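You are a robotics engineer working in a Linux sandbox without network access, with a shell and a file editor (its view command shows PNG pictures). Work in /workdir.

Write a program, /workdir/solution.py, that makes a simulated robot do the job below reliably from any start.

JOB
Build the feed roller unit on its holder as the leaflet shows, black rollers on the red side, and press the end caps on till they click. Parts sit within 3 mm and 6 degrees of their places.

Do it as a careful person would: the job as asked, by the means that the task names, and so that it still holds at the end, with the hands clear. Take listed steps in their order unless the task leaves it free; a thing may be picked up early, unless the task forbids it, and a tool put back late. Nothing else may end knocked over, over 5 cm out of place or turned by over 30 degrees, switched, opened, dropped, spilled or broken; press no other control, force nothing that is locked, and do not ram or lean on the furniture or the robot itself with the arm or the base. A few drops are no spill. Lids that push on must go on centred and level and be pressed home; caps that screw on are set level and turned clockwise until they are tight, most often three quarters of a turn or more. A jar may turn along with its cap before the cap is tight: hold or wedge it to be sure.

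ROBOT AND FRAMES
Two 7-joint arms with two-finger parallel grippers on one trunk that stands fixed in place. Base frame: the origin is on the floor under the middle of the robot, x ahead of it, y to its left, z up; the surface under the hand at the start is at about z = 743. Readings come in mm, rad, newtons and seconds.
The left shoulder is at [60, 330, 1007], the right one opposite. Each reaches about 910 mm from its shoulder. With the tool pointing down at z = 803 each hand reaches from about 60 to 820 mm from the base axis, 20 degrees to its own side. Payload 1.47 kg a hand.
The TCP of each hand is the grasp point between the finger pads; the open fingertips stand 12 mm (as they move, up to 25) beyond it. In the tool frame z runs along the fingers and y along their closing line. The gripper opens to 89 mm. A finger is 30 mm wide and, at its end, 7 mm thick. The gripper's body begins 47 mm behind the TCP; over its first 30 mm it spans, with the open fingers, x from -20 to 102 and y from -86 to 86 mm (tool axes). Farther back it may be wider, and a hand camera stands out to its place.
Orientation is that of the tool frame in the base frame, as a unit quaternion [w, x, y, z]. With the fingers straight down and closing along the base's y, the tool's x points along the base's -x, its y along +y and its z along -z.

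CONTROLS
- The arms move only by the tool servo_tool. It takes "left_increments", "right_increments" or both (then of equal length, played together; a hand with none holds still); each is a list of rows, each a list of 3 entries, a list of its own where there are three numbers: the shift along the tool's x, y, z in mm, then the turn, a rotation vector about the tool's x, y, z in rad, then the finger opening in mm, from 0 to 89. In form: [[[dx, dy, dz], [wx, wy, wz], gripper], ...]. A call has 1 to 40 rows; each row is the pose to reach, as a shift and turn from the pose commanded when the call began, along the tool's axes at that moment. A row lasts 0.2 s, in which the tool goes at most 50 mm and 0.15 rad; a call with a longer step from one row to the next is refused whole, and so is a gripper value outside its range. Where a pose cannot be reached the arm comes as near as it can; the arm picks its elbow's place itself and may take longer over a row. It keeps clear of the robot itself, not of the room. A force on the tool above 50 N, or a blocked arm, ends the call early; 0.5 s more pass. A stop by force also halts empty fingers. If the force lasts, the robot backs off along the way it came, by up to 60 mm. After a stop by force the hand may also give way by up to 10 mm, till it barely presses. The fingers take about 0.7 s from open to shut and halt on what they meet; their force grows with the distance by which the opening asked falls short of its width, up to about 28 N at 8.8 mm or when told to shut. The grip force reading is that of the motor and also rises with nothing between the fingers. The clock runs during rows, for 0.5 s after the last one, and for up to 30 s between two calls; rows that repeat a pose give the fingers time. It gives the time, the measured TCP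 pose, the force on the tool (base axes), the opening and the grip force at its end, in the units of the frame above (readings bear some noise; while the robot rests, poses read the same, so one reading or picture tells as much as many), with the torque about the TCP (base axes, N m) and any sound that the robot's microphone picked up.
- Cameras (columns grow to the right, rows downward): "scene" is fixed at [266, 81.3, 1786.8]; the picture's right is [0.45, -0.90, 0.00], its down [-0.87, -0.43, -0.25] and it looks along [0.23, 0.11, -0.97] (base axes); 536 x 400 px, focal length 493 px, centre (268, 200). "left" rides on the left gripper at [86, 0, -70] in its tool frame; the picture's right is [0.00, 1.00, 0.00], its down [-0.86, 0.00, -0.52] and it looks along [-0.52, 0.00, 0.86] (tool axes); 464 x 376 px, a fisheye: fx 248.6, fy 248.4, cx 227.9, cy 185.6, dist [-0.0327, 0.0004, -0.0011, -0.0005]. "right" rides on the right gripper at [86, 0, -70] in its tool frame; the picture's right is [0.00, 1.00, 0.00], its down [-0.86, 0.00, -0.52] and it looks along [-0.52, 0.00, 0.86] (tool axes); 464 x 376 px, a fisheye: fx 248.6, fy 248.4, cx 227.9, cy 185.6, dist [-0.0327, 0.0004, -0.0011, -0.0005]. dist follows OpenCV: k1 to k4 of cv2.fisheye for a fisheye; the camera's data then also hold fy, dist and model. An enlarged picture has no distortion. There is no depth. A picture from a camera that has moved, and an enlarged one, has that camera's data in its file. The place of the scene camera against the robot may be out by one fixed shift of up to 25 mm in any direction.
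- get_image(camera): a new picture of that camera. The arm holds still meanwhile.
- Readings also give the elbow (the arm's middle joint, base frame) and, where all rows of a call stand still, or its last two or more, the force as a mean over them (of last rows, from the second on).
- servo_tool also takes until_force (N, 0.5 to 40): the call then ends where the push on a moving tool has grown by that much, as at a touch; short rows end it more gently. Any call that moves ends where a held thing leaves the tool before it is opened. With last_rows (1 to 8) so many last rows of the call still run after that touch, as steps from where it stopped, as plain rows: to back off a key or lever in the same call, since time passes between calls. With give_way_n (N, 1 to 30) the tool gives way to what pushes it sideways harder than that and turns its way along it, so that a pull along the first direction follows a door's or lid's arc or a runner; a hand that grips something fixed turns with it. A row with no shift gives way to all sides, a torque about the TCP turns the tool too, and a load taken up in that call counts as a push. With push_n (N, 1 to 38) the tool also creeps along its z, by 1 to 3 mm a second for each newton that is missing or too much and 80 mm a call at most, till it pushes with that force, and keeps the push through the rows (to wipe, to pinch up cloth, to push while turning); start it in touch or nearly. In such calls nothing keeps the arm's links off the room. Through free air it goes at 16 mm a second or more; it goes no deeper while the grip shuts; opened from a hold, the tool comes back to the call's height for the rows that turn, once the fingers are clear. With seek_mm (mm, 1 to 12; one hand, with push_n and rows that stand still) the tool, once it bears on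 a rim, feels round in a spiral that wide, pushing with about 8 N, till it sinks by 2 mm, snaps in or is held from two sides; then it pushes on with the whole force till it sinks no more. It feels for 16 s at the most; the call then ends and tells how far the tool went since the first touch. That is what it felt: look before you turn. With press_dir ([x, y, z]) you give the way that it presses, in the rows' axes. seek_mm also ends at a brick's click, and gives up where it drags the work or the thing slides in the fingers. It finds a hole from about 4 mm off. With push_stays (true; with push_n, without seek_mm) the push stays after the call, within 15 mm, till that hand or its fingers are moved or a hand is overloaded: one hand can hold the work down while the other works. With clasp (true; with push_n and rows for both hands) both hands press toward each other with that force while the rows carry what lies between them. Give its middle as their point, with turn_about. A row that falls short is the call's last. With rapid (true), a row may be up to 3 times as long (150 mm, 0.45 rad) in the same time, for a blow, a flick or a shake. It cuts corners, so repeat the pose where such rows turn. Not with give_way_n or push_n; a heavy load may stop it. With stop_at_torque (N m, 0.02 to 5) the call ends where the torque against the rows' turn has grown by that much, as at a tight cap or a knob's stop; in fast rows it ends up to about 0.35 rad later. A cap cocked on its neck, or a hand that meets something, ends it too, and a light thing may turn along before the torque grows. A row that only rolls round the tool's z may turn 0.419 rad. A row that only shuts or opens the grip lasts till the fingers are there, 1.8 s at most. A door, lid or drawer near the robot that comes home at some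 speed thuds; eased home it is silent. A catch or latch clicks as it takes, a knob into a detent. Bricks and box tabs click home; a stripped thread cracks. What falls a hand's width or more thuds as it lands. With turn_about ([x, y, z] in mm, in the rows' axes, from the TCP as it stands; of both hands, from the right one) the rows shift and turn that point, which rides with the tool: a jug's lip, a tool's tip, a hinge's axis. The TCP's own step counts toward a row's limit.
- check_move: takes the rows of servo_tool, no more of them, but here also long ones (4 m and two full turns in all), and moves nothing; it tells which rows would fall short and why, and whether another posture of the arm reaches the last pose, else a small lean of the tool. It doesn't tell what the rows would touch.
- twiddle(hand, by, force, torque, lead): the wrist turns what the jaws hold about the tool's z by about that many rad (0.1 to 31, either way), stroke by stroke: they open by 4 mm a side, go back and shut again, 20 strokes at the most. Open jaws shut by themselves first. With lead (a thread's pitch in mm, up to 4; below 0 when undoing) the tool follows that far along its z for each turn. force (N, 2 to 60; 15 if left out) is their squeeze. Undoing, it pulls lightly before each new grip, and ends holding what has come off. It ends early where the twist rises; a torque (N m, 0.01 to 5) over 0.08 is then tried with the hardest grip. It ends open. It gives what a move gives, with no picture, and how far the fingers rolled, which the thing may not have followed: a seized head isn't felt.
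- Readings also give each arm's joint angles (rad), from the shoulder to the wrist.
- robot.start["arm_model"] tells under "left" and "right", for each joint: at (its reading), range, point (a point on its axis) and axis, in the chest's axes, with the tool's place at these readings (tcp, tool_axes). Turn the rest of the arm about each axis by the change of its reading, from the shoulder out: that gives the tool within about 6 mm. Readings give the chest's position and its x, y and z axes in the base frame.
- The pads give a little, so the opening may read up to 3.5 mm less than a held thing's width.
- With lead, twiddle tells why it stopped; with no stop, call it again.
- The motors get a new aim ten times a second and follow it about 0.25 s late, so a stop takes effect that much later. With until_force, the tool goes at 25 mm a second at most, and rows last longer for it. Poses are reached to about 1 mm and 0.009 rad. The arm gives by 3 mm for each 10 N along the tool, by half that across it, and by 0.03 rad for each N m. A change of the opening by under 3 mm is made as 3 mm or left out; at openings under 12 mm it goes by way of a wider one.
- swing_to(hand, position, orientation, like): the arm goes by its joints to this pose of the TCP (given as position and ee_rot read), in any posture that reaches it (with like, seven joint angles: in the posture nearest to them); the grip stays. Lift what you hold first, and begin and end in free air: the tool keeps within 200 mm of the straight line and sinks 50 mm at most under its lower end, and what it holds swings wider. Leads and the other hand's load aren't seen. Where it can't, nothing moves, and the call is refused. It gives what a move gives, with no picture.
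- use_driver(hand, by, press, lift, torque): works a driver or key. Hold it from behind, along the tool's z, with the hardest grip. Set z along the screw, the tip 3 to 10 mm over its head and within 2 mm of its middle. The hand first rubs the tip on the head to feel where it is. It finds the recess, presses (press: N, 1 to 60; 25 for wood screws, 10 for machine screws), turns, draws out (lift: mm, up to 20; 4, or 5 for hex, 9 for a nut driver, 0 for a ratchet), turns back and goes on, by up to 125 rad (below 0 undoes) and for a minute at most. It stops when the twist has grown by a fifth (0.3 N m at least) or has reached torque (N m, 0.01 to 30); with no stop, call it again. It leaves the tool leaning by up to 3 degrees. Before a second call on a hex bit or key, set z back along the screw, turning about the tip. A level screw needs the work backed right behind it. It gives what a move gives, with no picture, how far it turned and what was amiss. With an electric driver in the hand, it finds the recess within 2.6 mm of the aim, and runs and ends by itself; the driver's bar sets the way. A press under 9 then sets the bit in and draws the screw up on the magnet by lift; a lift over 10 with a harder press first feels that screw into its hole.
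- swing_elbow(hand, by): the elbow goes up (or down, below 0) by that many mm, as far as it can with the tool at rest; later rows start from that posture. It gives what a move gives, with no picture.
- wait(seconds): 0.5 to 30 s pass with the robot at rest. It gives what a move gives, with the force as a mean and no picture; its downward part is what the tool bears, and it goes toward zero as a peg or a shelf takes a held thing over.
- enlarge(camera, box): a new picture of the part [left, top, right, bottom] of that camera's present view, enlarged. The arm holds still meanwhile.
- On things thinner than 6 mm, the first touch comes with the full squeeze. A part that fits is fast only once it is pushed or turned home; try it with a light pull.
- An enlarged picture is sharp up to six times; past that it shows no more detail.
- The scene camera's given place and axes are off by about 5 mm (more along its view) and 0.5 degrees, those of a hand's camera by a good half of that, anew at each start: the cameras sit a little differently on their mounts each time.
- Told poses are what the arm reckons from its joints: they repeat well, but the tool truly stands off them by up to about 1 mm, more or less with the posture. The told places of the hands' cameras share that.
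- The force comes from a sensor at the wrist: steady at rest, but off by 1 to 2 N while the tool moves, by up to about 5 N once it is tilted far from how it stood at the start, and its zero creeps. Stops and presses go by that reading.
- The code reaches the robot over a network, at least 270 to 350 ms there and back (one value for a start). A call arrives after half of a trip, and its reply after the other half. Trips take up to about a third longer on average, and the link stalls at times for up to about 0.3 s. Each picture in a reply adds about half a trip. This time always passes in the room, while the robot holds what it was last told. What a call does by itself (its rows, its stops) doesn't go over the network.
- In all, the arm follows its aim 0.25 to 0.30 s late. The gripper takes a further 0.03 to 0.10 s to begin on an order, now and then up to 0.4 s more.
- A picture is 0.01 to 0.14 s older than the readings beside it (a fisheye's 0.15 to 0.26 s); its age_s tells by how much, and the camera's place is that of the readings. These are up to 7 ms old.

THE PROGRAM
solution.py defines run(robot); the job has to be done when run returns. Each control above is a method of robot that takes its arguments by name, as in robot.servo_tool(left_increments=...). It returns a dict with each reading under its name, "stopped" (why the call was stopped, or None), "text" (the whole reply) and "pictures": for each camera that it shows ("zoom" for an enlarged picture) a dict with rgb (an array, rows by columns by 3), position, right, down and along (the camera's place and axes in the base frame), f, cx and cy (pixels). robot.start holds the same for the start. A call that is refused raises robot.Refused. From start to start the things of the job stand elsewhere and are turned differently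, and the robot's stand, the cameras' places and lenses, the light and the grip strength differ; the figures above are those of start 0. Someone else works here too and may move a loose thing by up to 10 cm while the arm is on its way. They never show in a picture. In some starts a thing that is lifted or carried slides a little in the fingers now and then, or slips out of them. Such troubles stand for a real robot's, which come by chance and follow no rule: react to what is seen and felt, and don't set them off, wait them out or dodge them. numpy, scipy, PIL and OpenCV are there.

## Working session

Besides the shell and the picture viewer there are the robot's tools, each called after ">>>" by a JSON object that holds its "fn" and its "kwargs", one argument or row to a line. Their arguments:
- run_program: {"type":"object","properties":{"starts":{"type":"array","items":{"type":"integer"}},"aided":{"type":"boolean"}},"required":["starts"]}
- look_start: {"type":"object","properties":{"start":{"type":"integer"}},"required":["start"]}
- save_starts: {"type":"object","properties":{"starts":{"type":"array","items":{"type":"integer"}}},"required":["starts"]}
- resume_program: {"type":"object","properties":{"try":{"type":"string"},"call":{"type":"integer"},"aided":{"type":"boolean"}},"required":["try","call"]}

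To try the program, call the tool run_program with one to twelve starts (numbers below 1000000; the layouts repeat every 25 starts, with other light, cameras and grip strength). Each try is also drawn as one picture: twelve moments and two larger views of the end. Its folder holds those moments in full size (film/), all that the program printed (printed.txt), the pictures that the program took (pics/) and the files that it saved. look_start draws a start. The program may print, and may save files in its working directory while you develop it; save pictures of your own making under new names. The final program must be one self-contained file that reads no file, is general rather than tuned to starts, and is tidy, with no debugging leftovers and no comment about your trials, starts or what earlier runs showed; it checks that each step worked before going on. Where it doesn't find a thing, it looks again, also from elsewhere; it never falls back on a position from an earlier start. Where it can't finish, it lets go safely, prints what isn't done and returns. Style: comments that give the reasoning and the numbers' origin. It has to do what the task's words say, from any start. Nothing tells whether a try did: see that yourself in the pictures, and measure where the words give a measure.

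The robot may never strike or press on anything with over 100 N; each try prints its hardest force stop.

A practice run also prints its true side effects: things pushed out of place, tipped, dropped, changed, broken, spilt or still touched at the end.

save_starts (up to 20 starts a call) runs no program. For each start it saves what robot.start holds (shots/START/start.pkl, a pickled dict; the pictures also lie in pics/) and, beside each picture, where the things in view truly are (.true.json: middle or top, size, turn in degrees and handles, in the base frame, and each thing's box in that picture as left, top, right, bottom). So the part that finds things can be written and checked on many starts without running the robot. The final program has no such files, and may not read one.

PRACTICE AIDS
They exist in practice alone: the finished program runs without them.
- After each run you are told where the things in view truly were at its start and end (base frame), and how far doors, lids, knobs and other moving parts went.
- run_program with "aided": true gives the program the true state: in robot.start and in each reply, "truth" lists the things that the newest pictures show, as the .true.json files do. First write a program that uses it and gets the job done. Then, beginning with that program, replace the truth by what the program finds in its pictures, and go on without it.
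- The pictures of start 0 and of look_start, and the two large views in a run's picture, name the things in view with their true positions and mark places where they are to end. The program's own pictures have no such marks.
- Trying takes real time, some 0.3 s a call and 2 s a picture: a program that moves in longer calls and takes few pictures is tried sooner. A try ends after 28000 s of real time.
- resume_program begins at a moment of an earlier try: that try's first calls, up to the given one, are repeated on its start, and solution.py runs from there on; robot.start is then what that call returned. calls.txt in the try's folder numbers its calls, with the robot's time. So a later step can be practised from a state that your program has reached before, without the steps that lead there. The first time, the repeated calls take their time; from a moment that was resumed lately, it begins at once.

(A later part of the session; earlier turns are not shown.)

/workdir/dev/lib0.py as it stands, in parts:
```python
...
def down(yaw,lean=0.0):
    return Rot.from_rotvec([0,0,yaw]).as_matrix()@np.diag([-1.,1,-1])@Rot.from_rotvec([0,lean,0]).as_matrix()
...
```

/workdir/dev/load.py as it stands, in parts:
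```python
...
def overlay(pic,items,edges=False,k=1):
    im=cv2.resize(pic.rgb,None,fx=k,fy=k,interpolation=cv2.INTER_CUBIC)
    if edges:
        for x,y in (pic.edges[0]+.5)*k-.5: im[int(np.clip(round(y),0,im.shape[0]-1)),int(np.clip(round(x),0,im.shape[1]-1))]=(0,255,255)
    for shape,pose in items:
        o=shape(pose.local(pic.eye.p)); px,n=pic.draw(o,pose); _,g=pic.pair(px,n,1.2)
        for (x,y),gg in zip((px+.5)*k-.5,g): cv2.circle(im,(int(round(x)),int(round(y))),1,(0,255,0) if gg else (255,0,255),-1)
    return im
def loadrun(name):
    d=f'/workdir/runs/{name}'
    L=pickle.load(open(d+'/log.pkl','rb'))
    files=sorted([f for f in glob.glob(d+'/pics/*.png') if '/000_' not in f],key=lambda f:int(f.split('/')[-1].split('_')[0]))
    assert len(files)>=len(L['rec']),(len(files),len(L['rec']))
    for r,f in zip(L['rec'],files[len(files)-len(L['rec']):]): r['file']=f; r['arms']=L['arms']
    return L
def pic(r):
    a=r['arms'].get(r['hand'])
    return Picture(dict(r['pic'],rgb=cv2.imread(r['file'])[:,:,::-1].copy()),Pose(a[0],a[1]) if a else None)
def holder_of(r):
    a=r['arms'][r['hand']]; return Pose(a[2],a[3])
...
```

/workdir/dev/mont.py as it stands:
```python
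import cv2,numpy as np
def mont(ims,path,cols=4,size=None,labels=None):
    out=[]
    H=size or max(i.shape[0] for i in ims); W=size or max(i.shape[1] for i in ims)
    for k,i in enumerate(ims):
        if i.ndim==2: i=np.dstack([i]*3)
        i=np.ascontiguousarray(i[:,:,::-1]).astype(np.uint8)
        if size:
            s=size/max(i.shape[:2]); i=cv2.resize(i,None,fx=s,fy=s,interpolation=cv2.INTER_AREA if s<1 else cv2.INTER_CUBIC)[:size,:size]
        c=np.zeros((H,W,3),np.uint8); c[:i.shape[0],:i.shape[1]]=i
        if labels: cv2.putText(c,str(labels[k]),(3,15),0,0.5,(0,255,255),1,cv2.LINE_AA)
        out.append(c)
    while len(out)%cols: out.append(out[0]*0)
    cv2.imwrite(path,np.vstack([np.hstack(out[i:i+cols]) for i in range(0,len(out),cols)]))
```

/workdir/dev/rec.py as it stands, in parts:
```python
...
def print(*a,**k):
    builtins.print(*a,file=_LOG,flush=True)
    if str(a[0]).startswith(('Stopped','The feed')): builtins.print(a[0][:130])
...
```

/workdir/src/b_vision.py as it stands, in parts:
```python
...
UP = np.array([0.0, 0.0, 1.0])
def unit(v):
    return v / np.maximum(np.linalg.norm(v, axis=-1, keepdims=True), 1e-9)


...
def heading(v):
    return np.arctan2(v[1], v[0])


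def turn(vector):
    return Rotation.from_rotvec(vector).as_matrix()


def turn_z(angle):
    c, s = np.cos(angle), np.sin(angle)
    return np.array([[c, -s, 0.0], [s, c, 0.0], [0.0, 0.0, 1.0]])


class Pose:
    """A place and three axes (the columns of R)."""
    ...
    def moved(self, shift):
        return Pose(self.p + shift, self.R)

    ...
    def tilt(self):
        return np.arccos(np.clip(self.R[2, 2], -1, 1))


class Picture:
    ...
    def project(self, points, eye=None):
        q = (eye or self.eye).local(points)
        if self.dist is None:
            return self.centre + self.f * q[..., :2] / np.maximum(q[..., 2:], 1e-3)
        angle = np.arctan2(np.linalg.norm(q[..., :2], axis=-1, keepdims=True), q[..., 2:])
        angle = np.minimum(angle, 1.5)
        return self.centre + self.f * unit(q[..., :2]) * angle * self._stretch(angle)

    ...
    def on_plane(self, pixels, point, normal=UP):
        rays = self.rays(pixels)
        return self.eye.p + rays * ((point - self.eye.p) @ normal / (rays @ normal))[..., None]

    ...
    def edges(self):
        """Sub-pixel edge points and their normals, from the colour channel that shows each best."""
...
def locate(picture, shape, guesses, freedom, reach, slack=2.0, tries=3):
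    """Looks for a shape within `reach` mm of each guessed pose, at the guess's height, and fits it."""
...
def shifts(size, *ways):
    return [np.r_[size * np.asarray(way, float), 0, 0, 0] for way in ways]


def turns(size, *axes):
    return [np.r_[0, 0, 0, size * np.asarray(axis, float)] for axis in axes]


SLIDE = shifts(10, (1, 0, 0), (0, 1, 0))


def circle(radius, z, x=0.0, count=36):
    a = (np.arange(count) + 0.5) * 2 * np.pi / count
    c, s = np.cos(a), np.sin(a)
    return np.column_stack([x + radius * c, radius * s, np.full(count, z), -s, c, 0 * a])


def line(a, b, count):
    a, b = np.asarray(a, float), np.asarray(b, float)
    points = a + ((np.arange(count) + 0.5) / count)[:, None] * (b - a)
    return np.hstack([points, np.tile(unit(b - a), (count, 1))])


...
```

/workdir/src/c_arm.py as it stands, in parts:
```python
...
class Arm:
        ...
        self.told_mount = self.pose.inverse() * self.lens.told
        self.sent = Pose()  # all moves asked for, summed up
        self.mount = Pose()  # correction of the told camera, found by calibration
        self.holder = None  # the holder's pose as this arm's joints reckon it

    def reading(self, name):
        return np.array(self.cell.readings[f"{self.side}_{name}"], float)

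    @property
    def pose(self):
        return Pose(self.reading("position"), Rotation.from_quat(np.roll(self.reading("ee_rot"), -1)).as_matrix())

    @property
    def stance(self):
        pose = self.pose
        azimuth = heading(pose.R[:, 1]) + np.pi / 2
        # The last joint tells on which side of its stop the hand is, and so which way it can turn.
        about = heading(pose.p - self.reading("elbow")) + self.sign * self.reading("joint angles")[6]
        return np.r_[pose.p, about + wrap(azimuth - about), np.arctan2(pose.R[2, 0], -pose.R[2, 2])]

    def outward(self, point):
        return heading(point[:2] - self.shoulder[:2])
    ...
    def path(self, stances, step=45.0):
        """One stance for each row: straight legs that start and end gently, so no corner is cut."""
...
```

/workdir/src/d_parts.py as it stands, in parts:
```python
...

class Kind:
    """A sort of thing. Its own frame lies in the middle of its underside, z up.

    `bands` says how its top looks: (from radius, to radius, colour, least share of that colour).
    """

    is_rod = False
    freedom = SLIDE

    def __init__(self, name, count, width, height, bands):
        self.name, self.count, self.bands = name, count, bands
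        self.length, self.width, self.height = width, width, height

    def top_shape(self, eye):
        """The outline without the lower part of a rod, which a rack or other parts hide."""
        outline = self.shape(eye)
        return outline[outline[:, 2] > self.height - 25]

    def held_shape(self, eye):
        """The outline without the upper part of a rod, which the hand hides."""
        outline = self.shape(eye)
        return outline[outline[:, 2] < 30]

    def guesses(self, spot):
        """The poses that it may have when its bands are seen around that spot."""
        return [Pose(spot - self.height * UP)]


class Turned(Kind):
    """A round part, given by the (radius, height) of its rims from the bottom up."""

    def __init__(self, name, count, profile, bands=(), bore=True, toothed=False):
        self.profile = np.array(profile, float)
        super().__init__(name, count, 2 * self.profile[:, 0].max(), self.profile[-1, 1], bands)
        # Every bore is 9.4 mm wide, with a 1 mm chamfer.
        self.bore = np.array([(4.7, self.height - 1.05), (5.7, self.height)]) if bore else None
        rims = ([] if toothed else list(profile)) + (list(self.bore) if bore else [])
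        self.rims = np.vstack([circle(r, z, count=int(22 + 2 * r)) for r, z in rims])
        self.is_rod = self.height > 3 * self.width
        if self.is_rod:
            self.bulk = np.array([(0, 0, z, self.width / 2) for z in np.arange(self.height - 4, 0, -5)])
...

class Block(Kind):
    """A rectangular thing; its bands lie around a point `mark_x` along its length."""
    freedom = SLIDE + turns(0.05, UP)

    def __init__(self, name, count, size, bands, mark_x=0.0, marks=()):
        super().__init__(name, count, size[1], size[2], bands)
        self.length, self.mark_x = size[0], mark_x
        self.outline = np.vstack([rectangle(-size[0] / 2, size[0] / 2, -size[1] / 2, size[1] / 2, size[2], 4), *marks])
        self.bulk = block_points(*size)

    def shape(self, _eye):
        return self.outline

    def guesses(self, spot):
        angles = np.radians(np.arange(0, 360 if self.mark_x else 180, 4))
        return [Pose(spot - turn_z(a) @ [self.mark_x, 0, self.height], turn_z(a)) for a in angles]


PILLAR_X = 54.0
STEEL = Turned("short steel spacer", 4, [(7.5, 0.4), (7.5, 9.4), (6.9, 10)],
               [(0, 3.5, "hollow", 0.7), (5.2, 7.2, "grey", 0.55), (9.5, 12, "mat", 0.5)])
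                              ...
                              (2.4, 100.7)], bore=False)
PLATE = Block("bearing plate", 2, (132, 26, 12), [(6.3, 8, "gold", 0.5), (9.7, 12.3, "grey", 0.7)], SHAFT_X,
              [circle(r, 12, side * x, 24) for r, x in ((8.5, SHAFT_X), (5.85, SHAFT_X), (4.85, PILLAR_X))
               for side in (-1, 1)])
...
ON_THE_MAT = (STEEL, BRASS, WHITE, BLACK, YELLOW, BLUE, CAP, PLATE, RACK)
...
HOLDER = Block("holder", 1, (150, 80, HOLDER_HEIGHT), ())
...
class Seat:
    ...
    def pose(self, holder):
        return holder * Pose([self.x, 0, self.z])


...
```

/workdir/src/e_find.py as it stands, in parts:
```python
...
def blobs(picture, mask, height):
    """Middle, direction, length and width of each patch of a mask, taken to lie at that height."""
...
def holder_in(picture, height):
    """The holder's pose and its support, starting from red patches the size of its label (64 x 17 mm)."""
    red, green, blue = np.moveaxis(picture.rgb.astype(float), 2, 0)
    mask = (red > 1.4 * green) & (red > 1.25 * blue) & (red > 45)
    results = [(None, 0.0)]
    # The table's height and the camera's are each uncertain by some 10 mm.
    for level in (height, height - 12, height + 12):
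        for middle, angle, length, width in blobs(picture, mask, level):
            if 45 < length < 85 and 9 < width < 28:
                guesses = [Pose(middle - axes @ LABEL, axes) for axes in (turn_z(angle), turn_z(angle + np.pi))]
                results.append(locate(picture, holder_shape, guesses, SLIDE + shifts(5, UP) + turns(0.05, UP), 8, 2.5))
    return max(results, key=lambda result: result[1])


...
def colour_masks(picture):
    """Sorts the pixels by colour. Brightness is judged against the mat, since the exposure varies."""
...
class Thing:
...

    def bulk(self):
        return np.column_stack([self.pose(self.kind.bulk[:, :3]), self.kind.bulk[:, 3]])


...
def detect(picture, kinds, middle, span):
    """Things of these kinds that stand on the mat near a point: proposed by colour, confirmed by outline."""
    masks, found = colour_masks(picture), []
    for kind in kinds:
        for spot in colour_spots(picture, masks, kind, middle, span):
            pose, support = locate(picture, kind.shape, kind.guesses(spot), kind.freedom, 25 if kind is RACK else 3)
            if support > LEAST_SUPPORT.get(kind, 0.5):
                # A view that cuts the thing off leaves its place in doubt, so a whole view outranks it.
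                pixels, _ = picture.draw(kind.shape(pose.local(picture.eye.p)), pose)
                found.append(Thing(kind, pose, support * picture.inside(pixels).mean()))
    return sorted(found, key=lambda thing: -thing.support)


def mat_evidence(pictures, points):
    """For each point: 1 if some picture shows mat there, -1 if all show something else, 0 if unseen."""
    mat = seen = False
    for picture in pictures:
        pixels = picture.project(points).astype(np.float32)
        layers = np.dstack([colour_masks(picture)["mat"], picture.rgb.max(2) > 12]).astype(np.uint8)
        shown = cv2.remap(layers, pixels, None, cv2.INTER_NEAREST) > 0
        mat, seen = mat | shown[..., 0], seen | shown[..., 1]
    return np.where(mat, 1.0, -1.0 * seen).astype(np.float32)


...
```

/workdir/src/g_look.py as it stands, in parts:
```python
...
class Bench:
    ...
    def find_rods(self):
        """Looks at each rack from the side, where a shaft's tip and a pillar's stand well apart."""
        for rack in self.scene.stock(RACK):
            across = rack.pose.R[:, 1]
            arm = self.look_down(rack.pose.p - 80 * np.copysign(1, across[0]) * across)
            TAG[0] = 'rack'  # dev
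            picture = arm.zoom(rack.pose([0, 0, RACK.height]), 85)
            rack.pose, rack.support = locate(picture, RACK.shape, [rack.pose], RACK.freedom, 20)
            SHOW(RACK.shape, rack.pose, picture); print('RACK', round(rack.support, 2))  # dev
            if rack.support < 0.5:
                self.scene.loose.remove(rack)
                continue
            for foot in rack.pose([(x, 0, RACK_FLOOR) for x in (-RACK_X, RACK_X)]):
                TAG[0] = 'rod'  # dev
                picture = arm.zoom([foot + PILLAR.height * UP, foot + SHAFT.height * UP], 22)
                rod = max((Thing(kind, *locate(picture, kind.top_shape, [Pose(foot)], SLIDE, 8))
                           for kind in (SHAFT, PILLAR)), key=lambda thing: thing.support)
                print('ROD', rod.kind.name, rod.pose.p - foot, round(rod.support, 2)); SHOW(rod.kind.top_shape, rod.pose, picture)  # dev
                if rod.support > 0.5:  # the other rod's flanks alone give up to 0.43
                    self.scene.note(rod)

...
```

View /workdir/tmp/a.png

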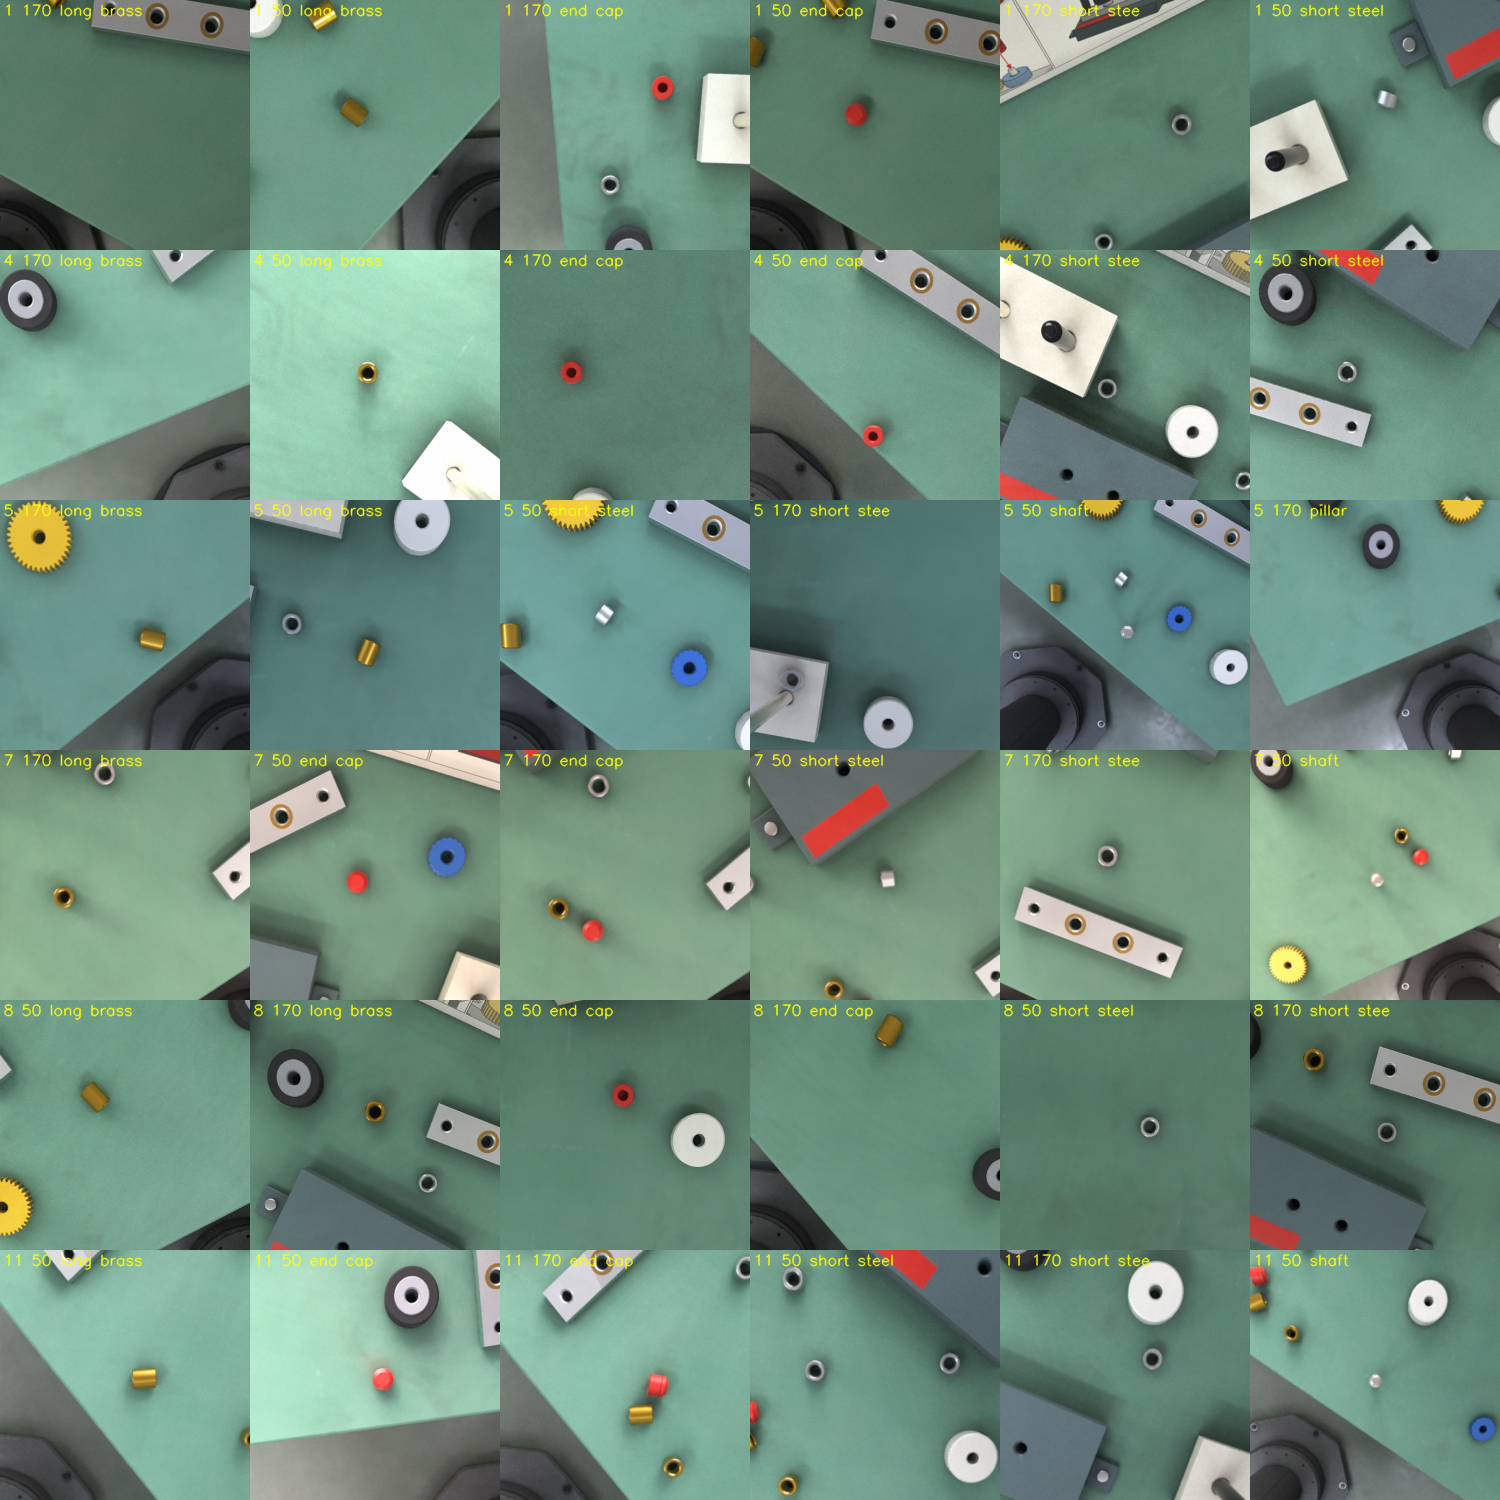

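```bash
cd /workdir && cat > tmp/x.py <<'E'
import sys; sys.path.insert(0,'/workdir/dev')
from load import *
ims=[];lab=[]
for s in (1,4,5,7,8,11):
    R=loadrun(f'012_start{s}')['rec']
    for r in [r for r in R if r['tag'].startswith('drop')][6:]:
        ims.append(pic(r).rgb); lab.append(f"{s} "+r['tag'][5:19])
print(len(ims))
mont(ims,'tmp/a.png',7,220,lab)
E
python3 tmp/x.py
```

```text
36
```

View /workdir/tmp/a.png

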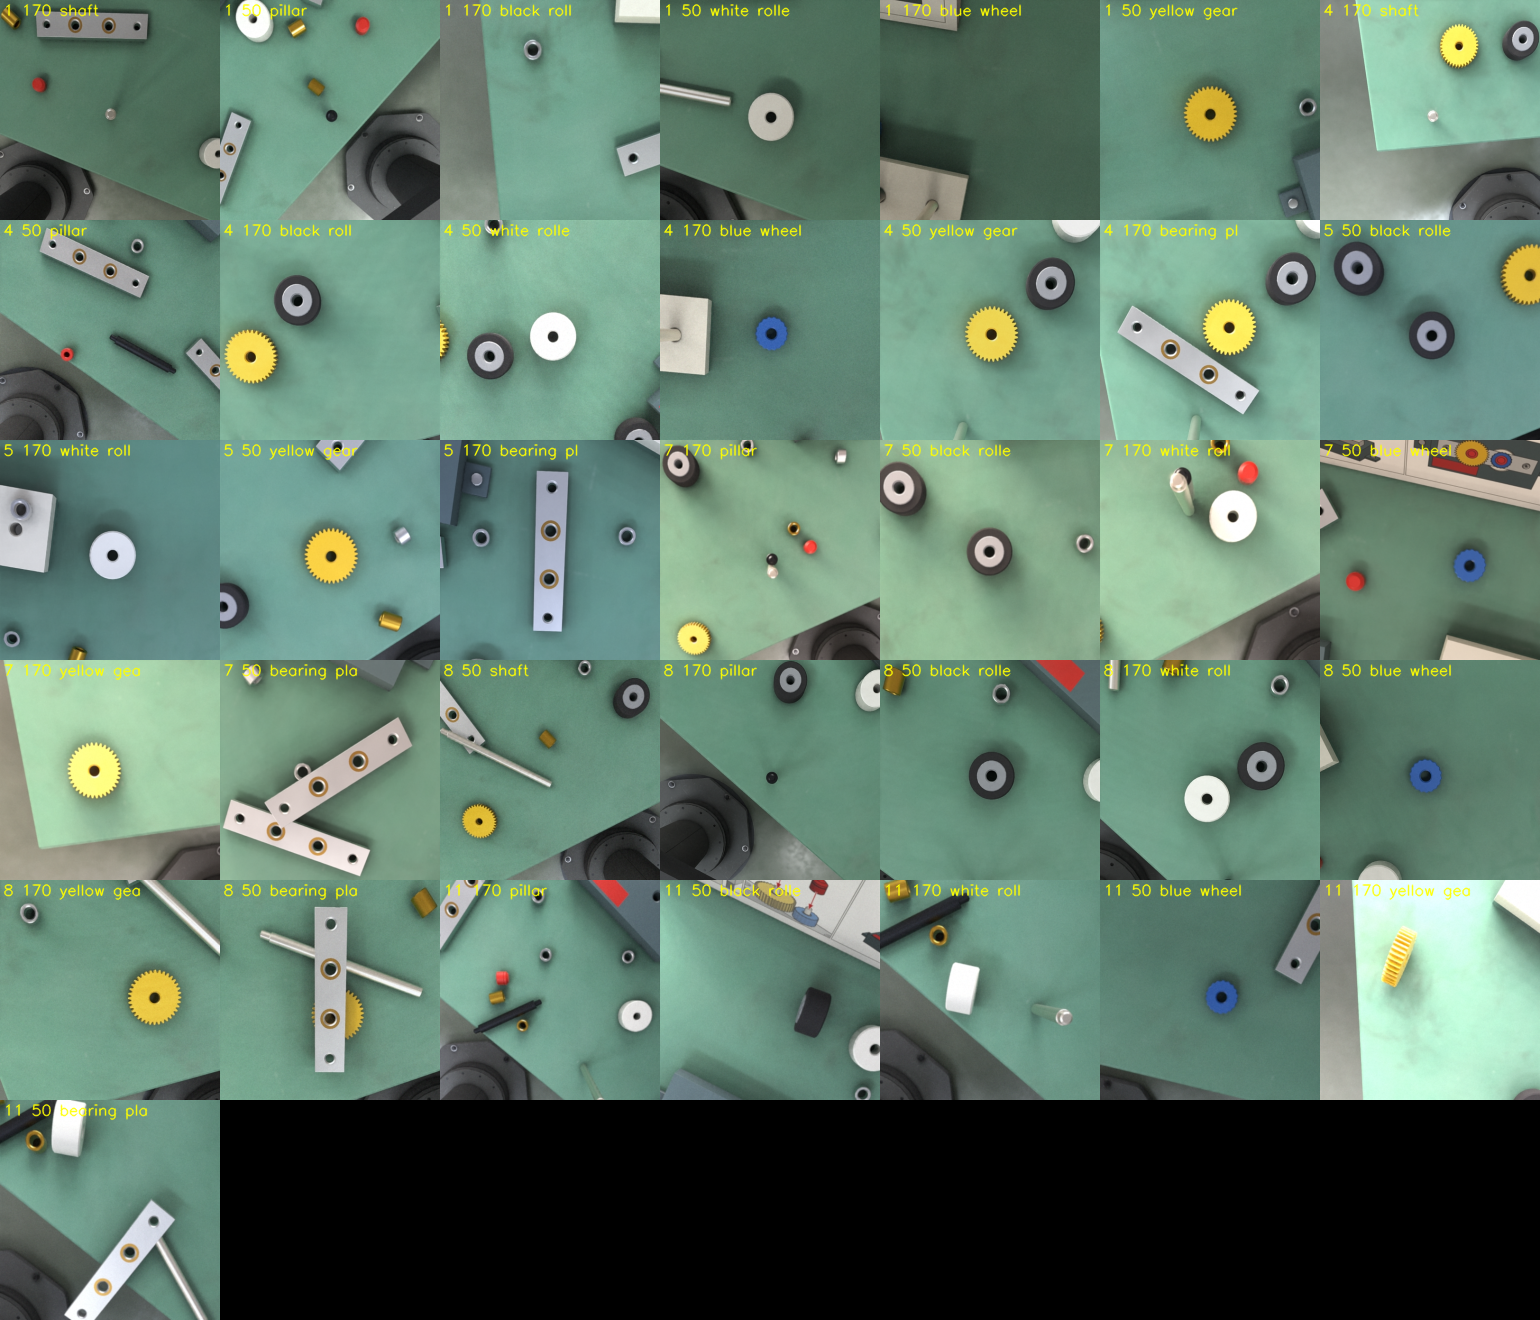

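```bash
cd /workdir
cat > tmp/x.py <<'E'
import sys; sys.path.insert(0,'/workdir/dev')
from load import *
s=pickle.load(open('shots/0/start.pkl','rb'))
for side in ('left','right'):
    m=s['arm_model'][side]
    J=m['joints'] if isinstance(m,dict) and 'joints' in m else m
    for j in J: print(side[0],{k:np.round(v,2).tolist() for k,v in j.items() if k in('range','axis','at')})
R=loadrun('012_start4')['rec']; r=[r for r in R if r['tag'].startswith('drop')][2]; p=pic(r); z=holder_of(r).p[2]-26
c=[b for b in blobs(p,colour_masks(p)['red'],z+14.3)]; print(c)
e=p.on_plane(p.edges[0],(z+14.3)*UP); d=np.linalg.norm(e-c[0][0],axis=1); print(np.histogram(d[d<10],np.arange(2,10,.25))[0])
x,y=p.project(c[0][0]).astype(int); ims=[p.rgb[y-35:y+35,x-35:x+35]]
R=loadrun('012_start11')['rec']; r=[r for r in R if r['tag'].startswith('drop')][2]; p=pic(r); ims.append(p.rgb[215:335,220:340])
mont(ims,'tmp/a.png',2,350)
E
python3 tmp/x.py; grep -m2 SURVEY runs/011_start22/log.txt | tail -1 | grep -o "('short[^)]*)\|('end[^)]*)" | tr '\n' ' '; grep CAL runs/011_start22/log.txt
```

```text
('end cap', [608.0, 283.0], 0.84) ('short s', [607.0, 98.0], 0.54) ('short s', [733.0, -24.0], 0.78) ('end cap', [563.0, -16.0], 0.81) ('short s', [567.0, -78.0], 0.75) ('short s', [436.0, -186.0], 0.75) ('short s', [478.0, -245.0], 0.72) CAL right 6 [-1.74 -3.15 -4.22] [620.2  -20.53 760.28] 0.14
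CAL left 6 [-3.14 -0.67  4.22] [619.89 -21.51 760.01] 0.15Traceback (most recent call last):
  File "/workdir/tmp/x.py", line 7, in <module>
    for j in J: print(side[0],{k:np.round(v,2).tolist() for k,v in j.items() if k in('range','axis','at')})
                                                                   ^^^^^^^
AttributeError: 'str' object has no attribute 'items'
```

View /workdir/tmp/a.png

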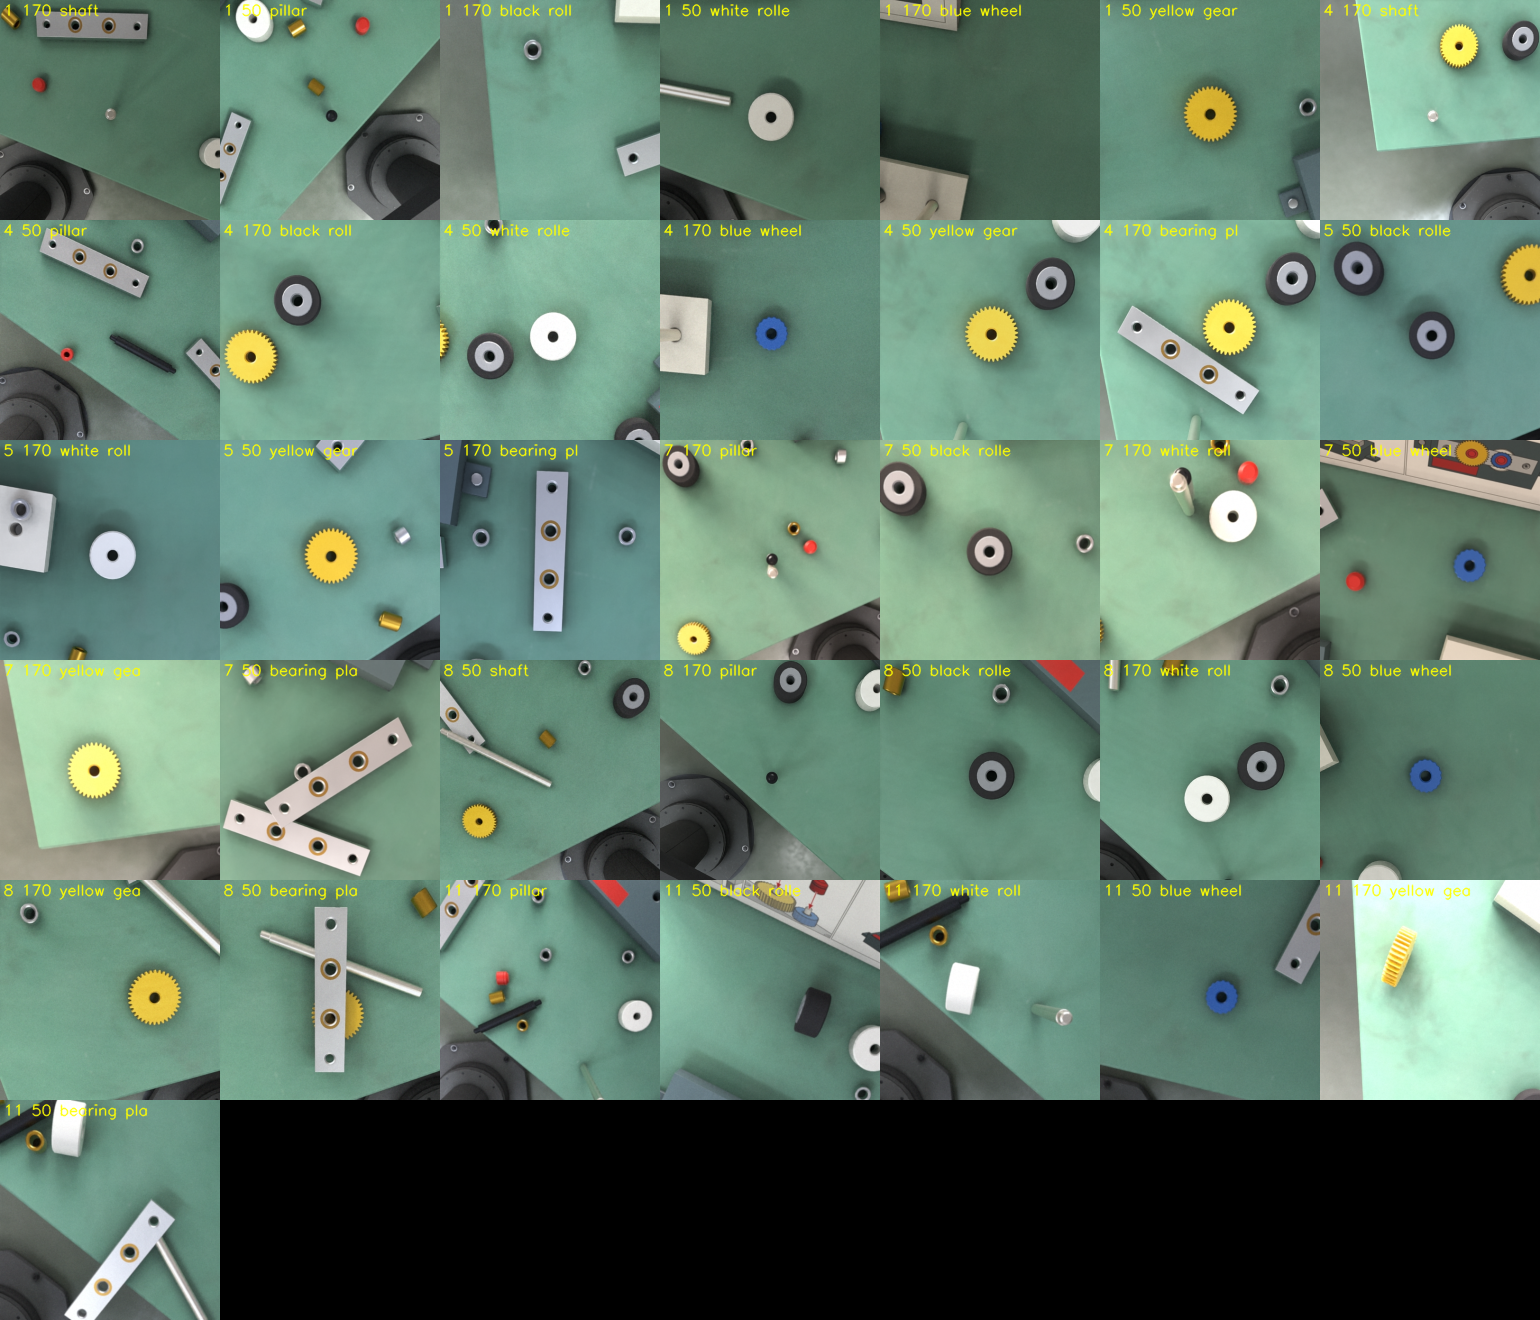

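```bash
cd /workdir && python3 - <<'E'
s=open('tmp/x.py').read()
a=s.index('    J=m['); b=s.index("R=loadrun('012_start4')")
open('tmp/x.py','w').write(s[:a]+"    print(side,np.round(m['range'],2).tolist(),np.round(m['axis'],2).tolist()[4:])\n"+s[b:])
E
python3 tmp/x.py; grep -m2 SURVEY runs/011_start22/log.txt | tail -1 | grep -o "('long[^)]*)" | tr '\n' ' '
```

```text
left [[-3.05, 3.05], [-2.02, 2.06], [-3.05, 3.05], [-0.05, 3.16], [-3.05, 3.05], [-1.66, 3.11], [-3.05, 3.05]] [[-0.82, 0.57, -0.06], [0.57, 0.82, 0.0], [-0.0, -0.0, 1.0]]
right [[-3.05, 3.05], [-2.02, 2.06], [-3.05, 3.05], [-0.05, 3.16], [-3.05, 3.05], [-1.66, 3.11], [-3.05, 3.05]] [[0.8, 0.48, -0.37], [-0.52, 0.86, 0.0], [0.0, 0.0, -1.0]]
[(array([ 563.85, -505.48,  749.89]), np.float64(1.1619347867565906), 16.28813362121582, 15.828288078308105)]
[ 0  0  0  0 14 22 20 10  0  0  0  0  0  0  0  0  0  0  0  0  0  2 38 14 22 72  2  0  0  0  1]
('long br', [697.0, -9.0], 0.79) ('long br', [552.0, -185.0], 0.81) 
```

```bash
cd /workdir && cat > dev/ed.py <<'E'
def sub(f,a,b):
    f='/workdir/src/'+f; s=open(f).read(); assert s.count(a)==1,(f,a,s.count(a)); open(f,'w').write(s.replace(a,b))
def between(f,a,b,new):
    """replace from a up to (not including) b"""
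    f='/workdir/src/'+f; s=open(f).read(); assert s.count(a)==1,(f,a,s.count(a)); i=s.index(a); j=s.index(b,i+len(a)) if b else len(s); open(f,'w').write(s[:i]+new+s[j:])
E
cp -r src tmp/src_011 && PYTHONPATH=dev python3 - <<'E'
from ed import *
between('d_parts.py','class Kind:','class Block(Kind):','''class Kind:
    """A sort of thing. Its own frame lies in the middle of its underside, z up.

    `bands` says how its top looks: (from radius, to radius, colour, least share of that colour).
    """

    is_rod = False

    def __init__(self, name, count, width, height, bands):
        self.name, self.count, self.bands = name, count, bands
        self.length, self.width, self.height = width, width, height

    def top_shape(self, eye):
        """The outline without the lower part of a rod, which a rack or other parts hide."""
        outline = self.shape(eye)
        return outline[outline[:, 2] > self.height - 25]

    def held_shape(self, eye):
        """The outline without the upper part of a rod, which the hand hides."""
        outline = self.shape(eye)
        return outline[outline[:, 2] < 30]

    def guesses(self, spot):
        """The poses that it may have when its bands are seen around that spot."""
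        return [Pose(spot - self.height * UP)]

    def resting(self, spot, tilt=0.0, yaw=0.0):
        """Its pose on a spot of the mat: upright, on its side with its top toward `yaw`, or upside down."""
        axes = turn_z(yaw) @ turn([0, tilt, 0])
        middle = spot + UP * (self.width if on_side(tilt) else self.height) / 2
        return Pose(middle - axes[:, 2] * self.height / 2, axes)


def on_side(tilt):
    return abs(np.cos(tilt)) < 0.5


class Turned(Kind):
    """A round part, given by the (radius, height) of its rims and those of its hole, from the bottom up."""

    def __init__(self, name, count, colour, profile, bands=(), hole=None, toothed=False):
        self.colour, self.profile = colour, np.array(profile, float)
        super().__init__(name, count, 2 * self.profile[:, 0].max(), self.profile[-1, 1], bands)
        if hole is None:  # a bore for the shaft: 9.4 mm wide, with a 1 mm chamfer
            hole = [(4.7, self.height - 1.05), (5.7, self.height)]
        self.hole = np.array(hole or [(0, 0)], float)
        self.all_rims, self.plain_rims = (np.vstack([circle(r, z, count=int(22 + 2 * r)) for r, z in rims if r])
                                          for rims in (profile + hole, hole if toothed else profile + hole))
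        self.is_rod = self.height > 3 * self.width
        if self.is_rod:
            self.bulk = np.array([(0, 0, z, self.width / 2) for z in np.arange(self.height - 4, 0, -5)])
        else:
            self.bulk = np.vstack([circle(self.width / 2, z, count=int(0.7 * self.width))
                                   for z in (self.height, self.height / 2, 0)])[:, :4] * [1, 1, 1, 0]

    def shape(self, eye):
        aside = np.hypot(*eye[:2])
        side_view = aside > 1.5 * abs(eye[2] - self.height / 2)
        outline = [self.all_rims if side_view else self.plain_rims]
        for (r0, z0), (r1, z1) in zip(self.profile, self.profile[1:]):
            if r0 == r1 and (side_view or self.is_rod) and aside > 2 * r0:
                for side in (-1, 1):
                    flank = turn_z(heading(eye) + side * np.arccos(r0 / aside))[:, 0] * r0
                    count = int(3 + (z1 - z0) / 5)
                    outline.append(line(flank + z0 * UP, flank + z1 * UP, count + 10 * side_view))
        outline = np.vstack(outline)
        # A point is hidden if the line of sight passes through the part.
        along = outline[:, None, :3] + unit(eye - outline[:, :3])[:, None] * np.geomspace(0.4, 60, 14)[:, None]
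        r, z = np.hypot(along[..., 0], along[..., 1]), along[..., 2]
        solid = ((z > 0) & (z < self.height) & (r < np.interp(z, *self.profile.T[::-1]) - 0.03)
                 & (r > np.interp(z, *self.hole.T[::-1]) + 0.03))
        return outline[~solid.any(1)]


''')
sub('d_parts.py','''    freedom = SLIDE + turns(0.05, UP)
''','')
between('d_parts.py','STEEL = Turned(','PLATE = Block(','''STEEL = Turned("short steel spacer", 4, "grey", [(7.5, 0.4), (7.5, 9.4), (6.9, 10)],
               [(0, 3.5, "hollow", 0.7), (5.2, 7.2, "grey", 0.55), (9.5, 12, "mat", 0.5)])
BRASS = Turned("long brass spacer", 2, "gold", [(7.5, 0.4), (7.5, 17.4), (6.9, 18)],
               [(0, 3.5, "hollow", 0.7), (5.2, 7.2, "gold", 0.6), (9.5, 12, "mat", 0.4)])
WHITE = Turned("white roller", 2, "grey", [(19.5, 1.1), (19.5, 20.9), (18.3, 22)],
               [(7, 12, "grey", 0.8), (13, 18, "white", 0.8), (22, 25, "mat", 0.3)])
BLACK = Turned("black roller", 2, "dark", [(19.5, 2.2), (19.5, 19.7), (18.4, 20.9), (12.7, 21.1), (12, 22)],
               [(7, 11, "grey", 0.75), (14, 18.5, "dark", 0.7), (22, 25, "mat", 0.3)])
YELLOW = Turned("yellow gear", 1, "gold", [(22, 0), (22, 12)],
                [(7, 13, "gold", 0.8), (16, 19.5, "gold", 0.8), (24, 27, "mat", 0.3)], toothed=True)
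BLUE = Turned("blue wheel", 1, "blue", [(14, 0), (14, 12)],
              [(6.5, 12.5, "blue", 0.8), (16, 19, "mat", 0.35)], toothed=True)
CAP = Turned("end cap", 2, "red", [(8, 0.5), (8, 11.8), (5, 14.3)],
             [(0, 3, "red", 0.6), (0, 7, "red", 0.75), (10.5, 13, "mat", 0.4)], hole=[(3.5, 0), (0, 10)])
SHAFT = Turned("shaft", 2, "grey", [(3.5, 0), (4.5, 1), (4.5, 138.5), (3.5, 139.1), (3.5, 147), (2.5, 148.1)], hole=[])
PILLAR = Turned("pillar", 2, "dark", [(2.4, 0), (3.5, 1.1), (3.5, 8.9), (6, 9), (6, 91.7), (3.5, 92), (3.5, 99.6),
                                      (2.4, 100.7)], hole=[])
''')
sub('b_vision.py','''SLIDE = shifts(10, (1, 0, 0), (0, 1, 0))
''','''SLIDE = shifts(10, (1, 0, 0), (0, 1, 0))
SLIDE_AND_TURN = SLIDE + turns(0.05, UP)
''')
sub('e_find.py','kind.guesses(spot), kind.freedom,','kind.guesses(spot), SLIDE_AND_TURN,')
sub('e_find.py','SLIDE + shifts(5, UP) + turns(0.05, UP)','SLIDE_AND_TURN + shifts(5, UP)')
sub('g_look.py','RACK.freedom','SLIDE_AND_TURN')
sub('e_find.py','''    def bulk(self):
''','''    @property
    def stands(self):
        return self.pose.tilt() < 0.5

    def bulk(self):
''')
sub('e_find.py','''def mat_evidence(''','''def strays(picture, kind, known, table):
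    """Patches of a kind's colour on the mat that no known thing accounts for, each given by its two ends."""
    masks, scale = colour_masks(picture), picture.f[0] / (picture.eye.p[2] - table)
    covered = np.zeros(picture.size[::-1], np.uint8)
    for thing in known:
        bulk = thing.bulk()
        pixels = picture.project(np.vstack([bulk[:, :3], bulk[:, :3] * [1, 1, 0] + table * UP]))
        hull = cv2.convexHull(np.clip(pixels, -1e4, 1e4).astype(np.int32))
        cv2.fillConvexPoly(covered, hull, 1)
        cv2.polylines(covered, [hull], True, 1, int(2 * scale * (bulk[:, 3].max() + 2)))
    # Beyond the table's edge, less than half of the surroundings are mat.
    on_mat = cv2.blur((masks["mat"] | covered).astype(np.float32), (int(90 * scale),) * 2) > 0.55
    mask = (masks[kind.colour] & on_mat & (covered == 0)).astype(np.uint8)
    # Shiny metal mirrors the mat in streaks, which are closed up.
    mask = cv2.morphologyEx(mask, cv2.MORPH_CLOSE, np.ones((int(4 * scale),) * 2, np.uint8))
    for middle, angle, length, width in blobs(picture, mask, table + kind.width / 2):
        if width > 4 and 7 < length < 1.6 * max(kind.width, kind.height):
            yield middle + np.outer([-0.5, 0.5], length * turn_z(angle)[:, 0])


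def explain(picture, kind, ends, table):
    """The part that best explains such a patch, whichever way up it has come to rest."""
    spot, length = np.r_[ends.mean(0)[:2], table], np.linalg.norm(ends[1] - ends[0])
    if kind.is_rod:
        # Only a piece of a shiny rod may show its colour. Of a standing rod, the top always does.
        yaws = heading(ends[1] - ends[0]) + np.radians(np.arange(-4, 5, 2))
        tops = picture.on_plane(picture.project(ends), spot + kind.height * UP)
        families = [([Pose(top - kind.height * UP) for top in tops], 10)]
        families += [([kind.resting(spot, np.pi / 2, yaw + half) for yaw in yaws], abs(kind.height - length) / 2 + 8)
                     for half in (0, np.pi)]
    else:
        families = [([kind.resting(spot, tilt)], 10) for tilt in ((0, np.pi) if kind is CAP else (0,))]
        families += [([kind.resting(spot, np.pi / 2, yaw + half) for yaw in np.radians(np.arange(0, 180, 10))], 10)
                     for half in (0, np.pi)]
    things = [Thing(kind, *locate(picture, kind.shape, guesses, SLIDE_AND_TURN, reach)) for guesses, reach in families]
    EXPLAINED[:] = things  # dev
    return max(things, key=lambda thing: thing.support)


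EXPLAINED = []  # dev
def mat_evidence(''')
E
cat > dev/t_stray.py <<'E'
from load import *
KINDS=ON_THE_MAT+(SHAFT,PILLAR)
ims=[];lab=[]
for s in (1,4,5,7,8,11):
    for r in loadrun(f'012_start{s}')['rec']:
        if not r['tag'].startswith('drop'): continue
        k=[k for k in KINDS if r['tag'].endswith(k.name)][0]
        if k is PLATE or not any(a in k.name for a in sys.argv[1:]): continue
        p=pic(r); H=holder_of(r); z=H.p[2]-26
        known=[Thing(HOLDER,H.moved(-26*UP))]+detect(p,[q for q in ON_THE_MAT if q is not k],r['at'],170)
        for ends in strays(p,k,known,z):
            t=explain(p,k,ends,z)
            im=overlay(p,[(k.shape,t.pose)],k=3)
            px=p.project(t.bulk()[:,:3])*3; c=((px.min(0)+px.max(0))/2); h=int(np.ptp(px,axis=0).max()/2+45)
            ims.append(cv2.getRectSubPix(im,(2*h,2*h),tuple(np.clip(c,0,1390).tolist()))); lab.append(f'{s} '+' '.join('%d'%(100*e.support) for e in EXPLAINED))
print(len(ims)); mont(ims[:48],'tmp/a.png',8,170,lab)
E
python3 dev/t_stray.py brass cap steel
```

```text
48
```

View /workdir/tmp/a.png

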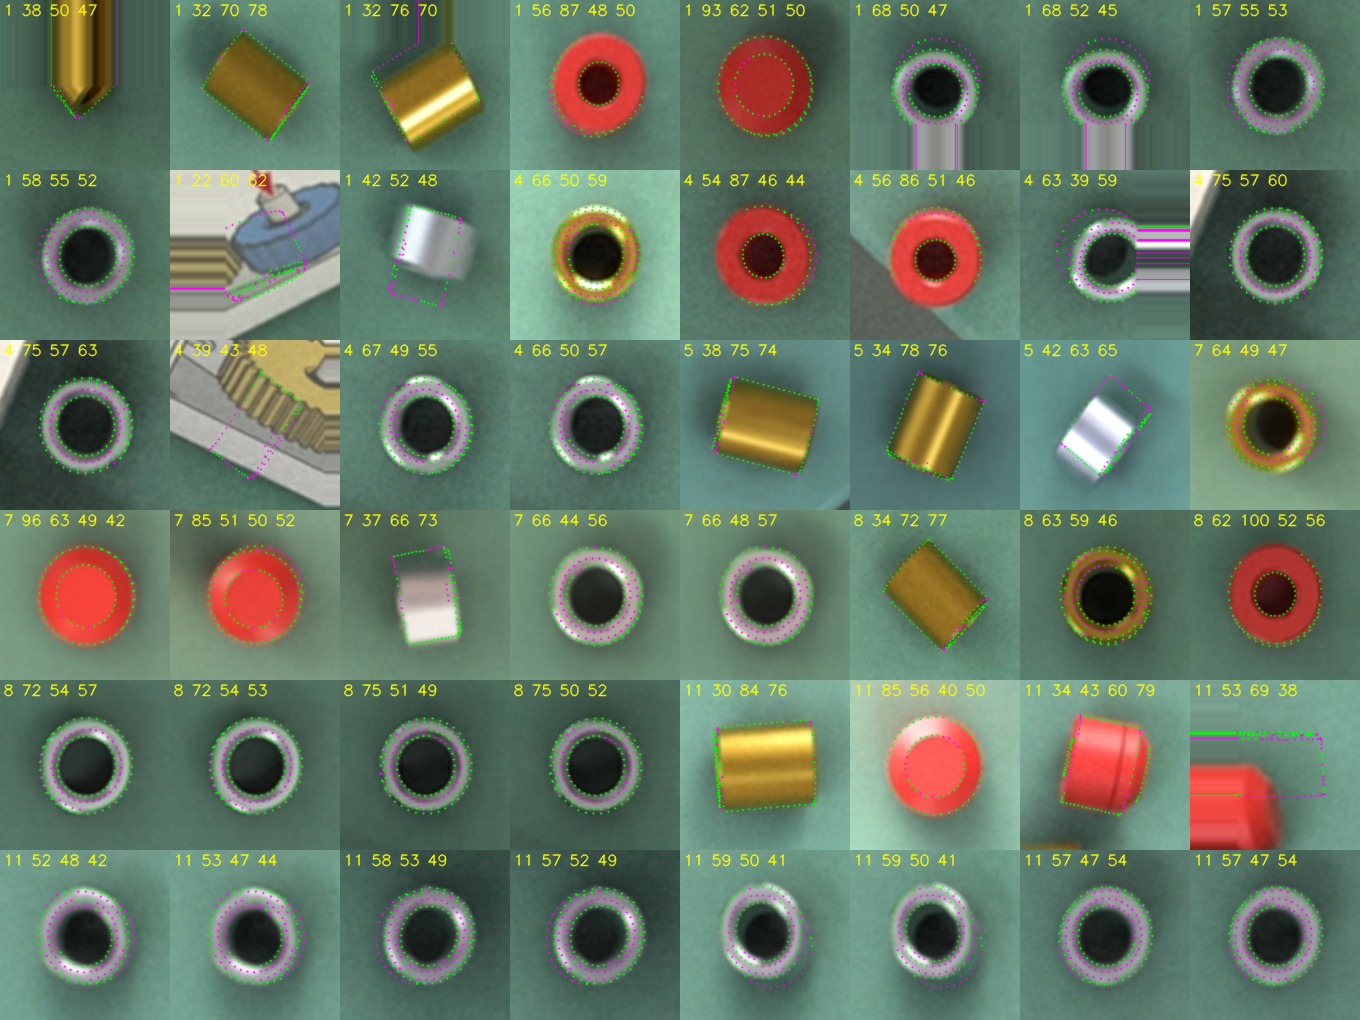

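```bash
cd /workdir && sed -i 's/            im=overlay/            if t.stands and not k.is_rod: print(s,k.name[:5],*["%d"%(100*e.support) for e in EXPLAINED],end=" | "); continue\n            im=overlay/; s/8,170,lab/6,240,lab/' dev/t_stray.py && python3 dev/t_stray.py shaft pillar roller blue yellow
```

```text
1 white 50 31 31 | 1 white 50 24 31 | 1 yello 51 38 38 | 4 black 68 41 39 | 4 black 68 40 32 | 4 black 68 37 40 | 4 white 50 17 21 | 4 white 50 17 20 | 4 blue  48 30 31 | 4 yello 62 40 40 | 5 black 59 32 35 | 5 black 59 32 35 | 5 black 58 33 37 | 5 black 67 35 46 | 5 black 67 35 45 | 5 black 67 35 44 | 5 white 51 27 31 | 5 white 51 27 31 | 5 yello 42 36 30 | 5 yello 48 40 40 | 7 black 66 33 37 | 7 black 67 31 38 | 7 black 67 30 39 | 7 black 67 42 30 | 7 black 67 39 26 | 7 black 67 40 30 | 7 white 46 37 29 | 7 white 46 38 29 | 7 blue  42 35 38 | 8 black 75 28 41 | 8 black 75 28 33 | 8 black 75 28 33 | 8 black 75 28 40 | 8 white 52 33 27 | 8 white 52 33 27 | 8 blue  48 29 29 | 8 yello 50 37 37 | 11 black 46 21 39 | 11 blue  48 38 26 | 54
```

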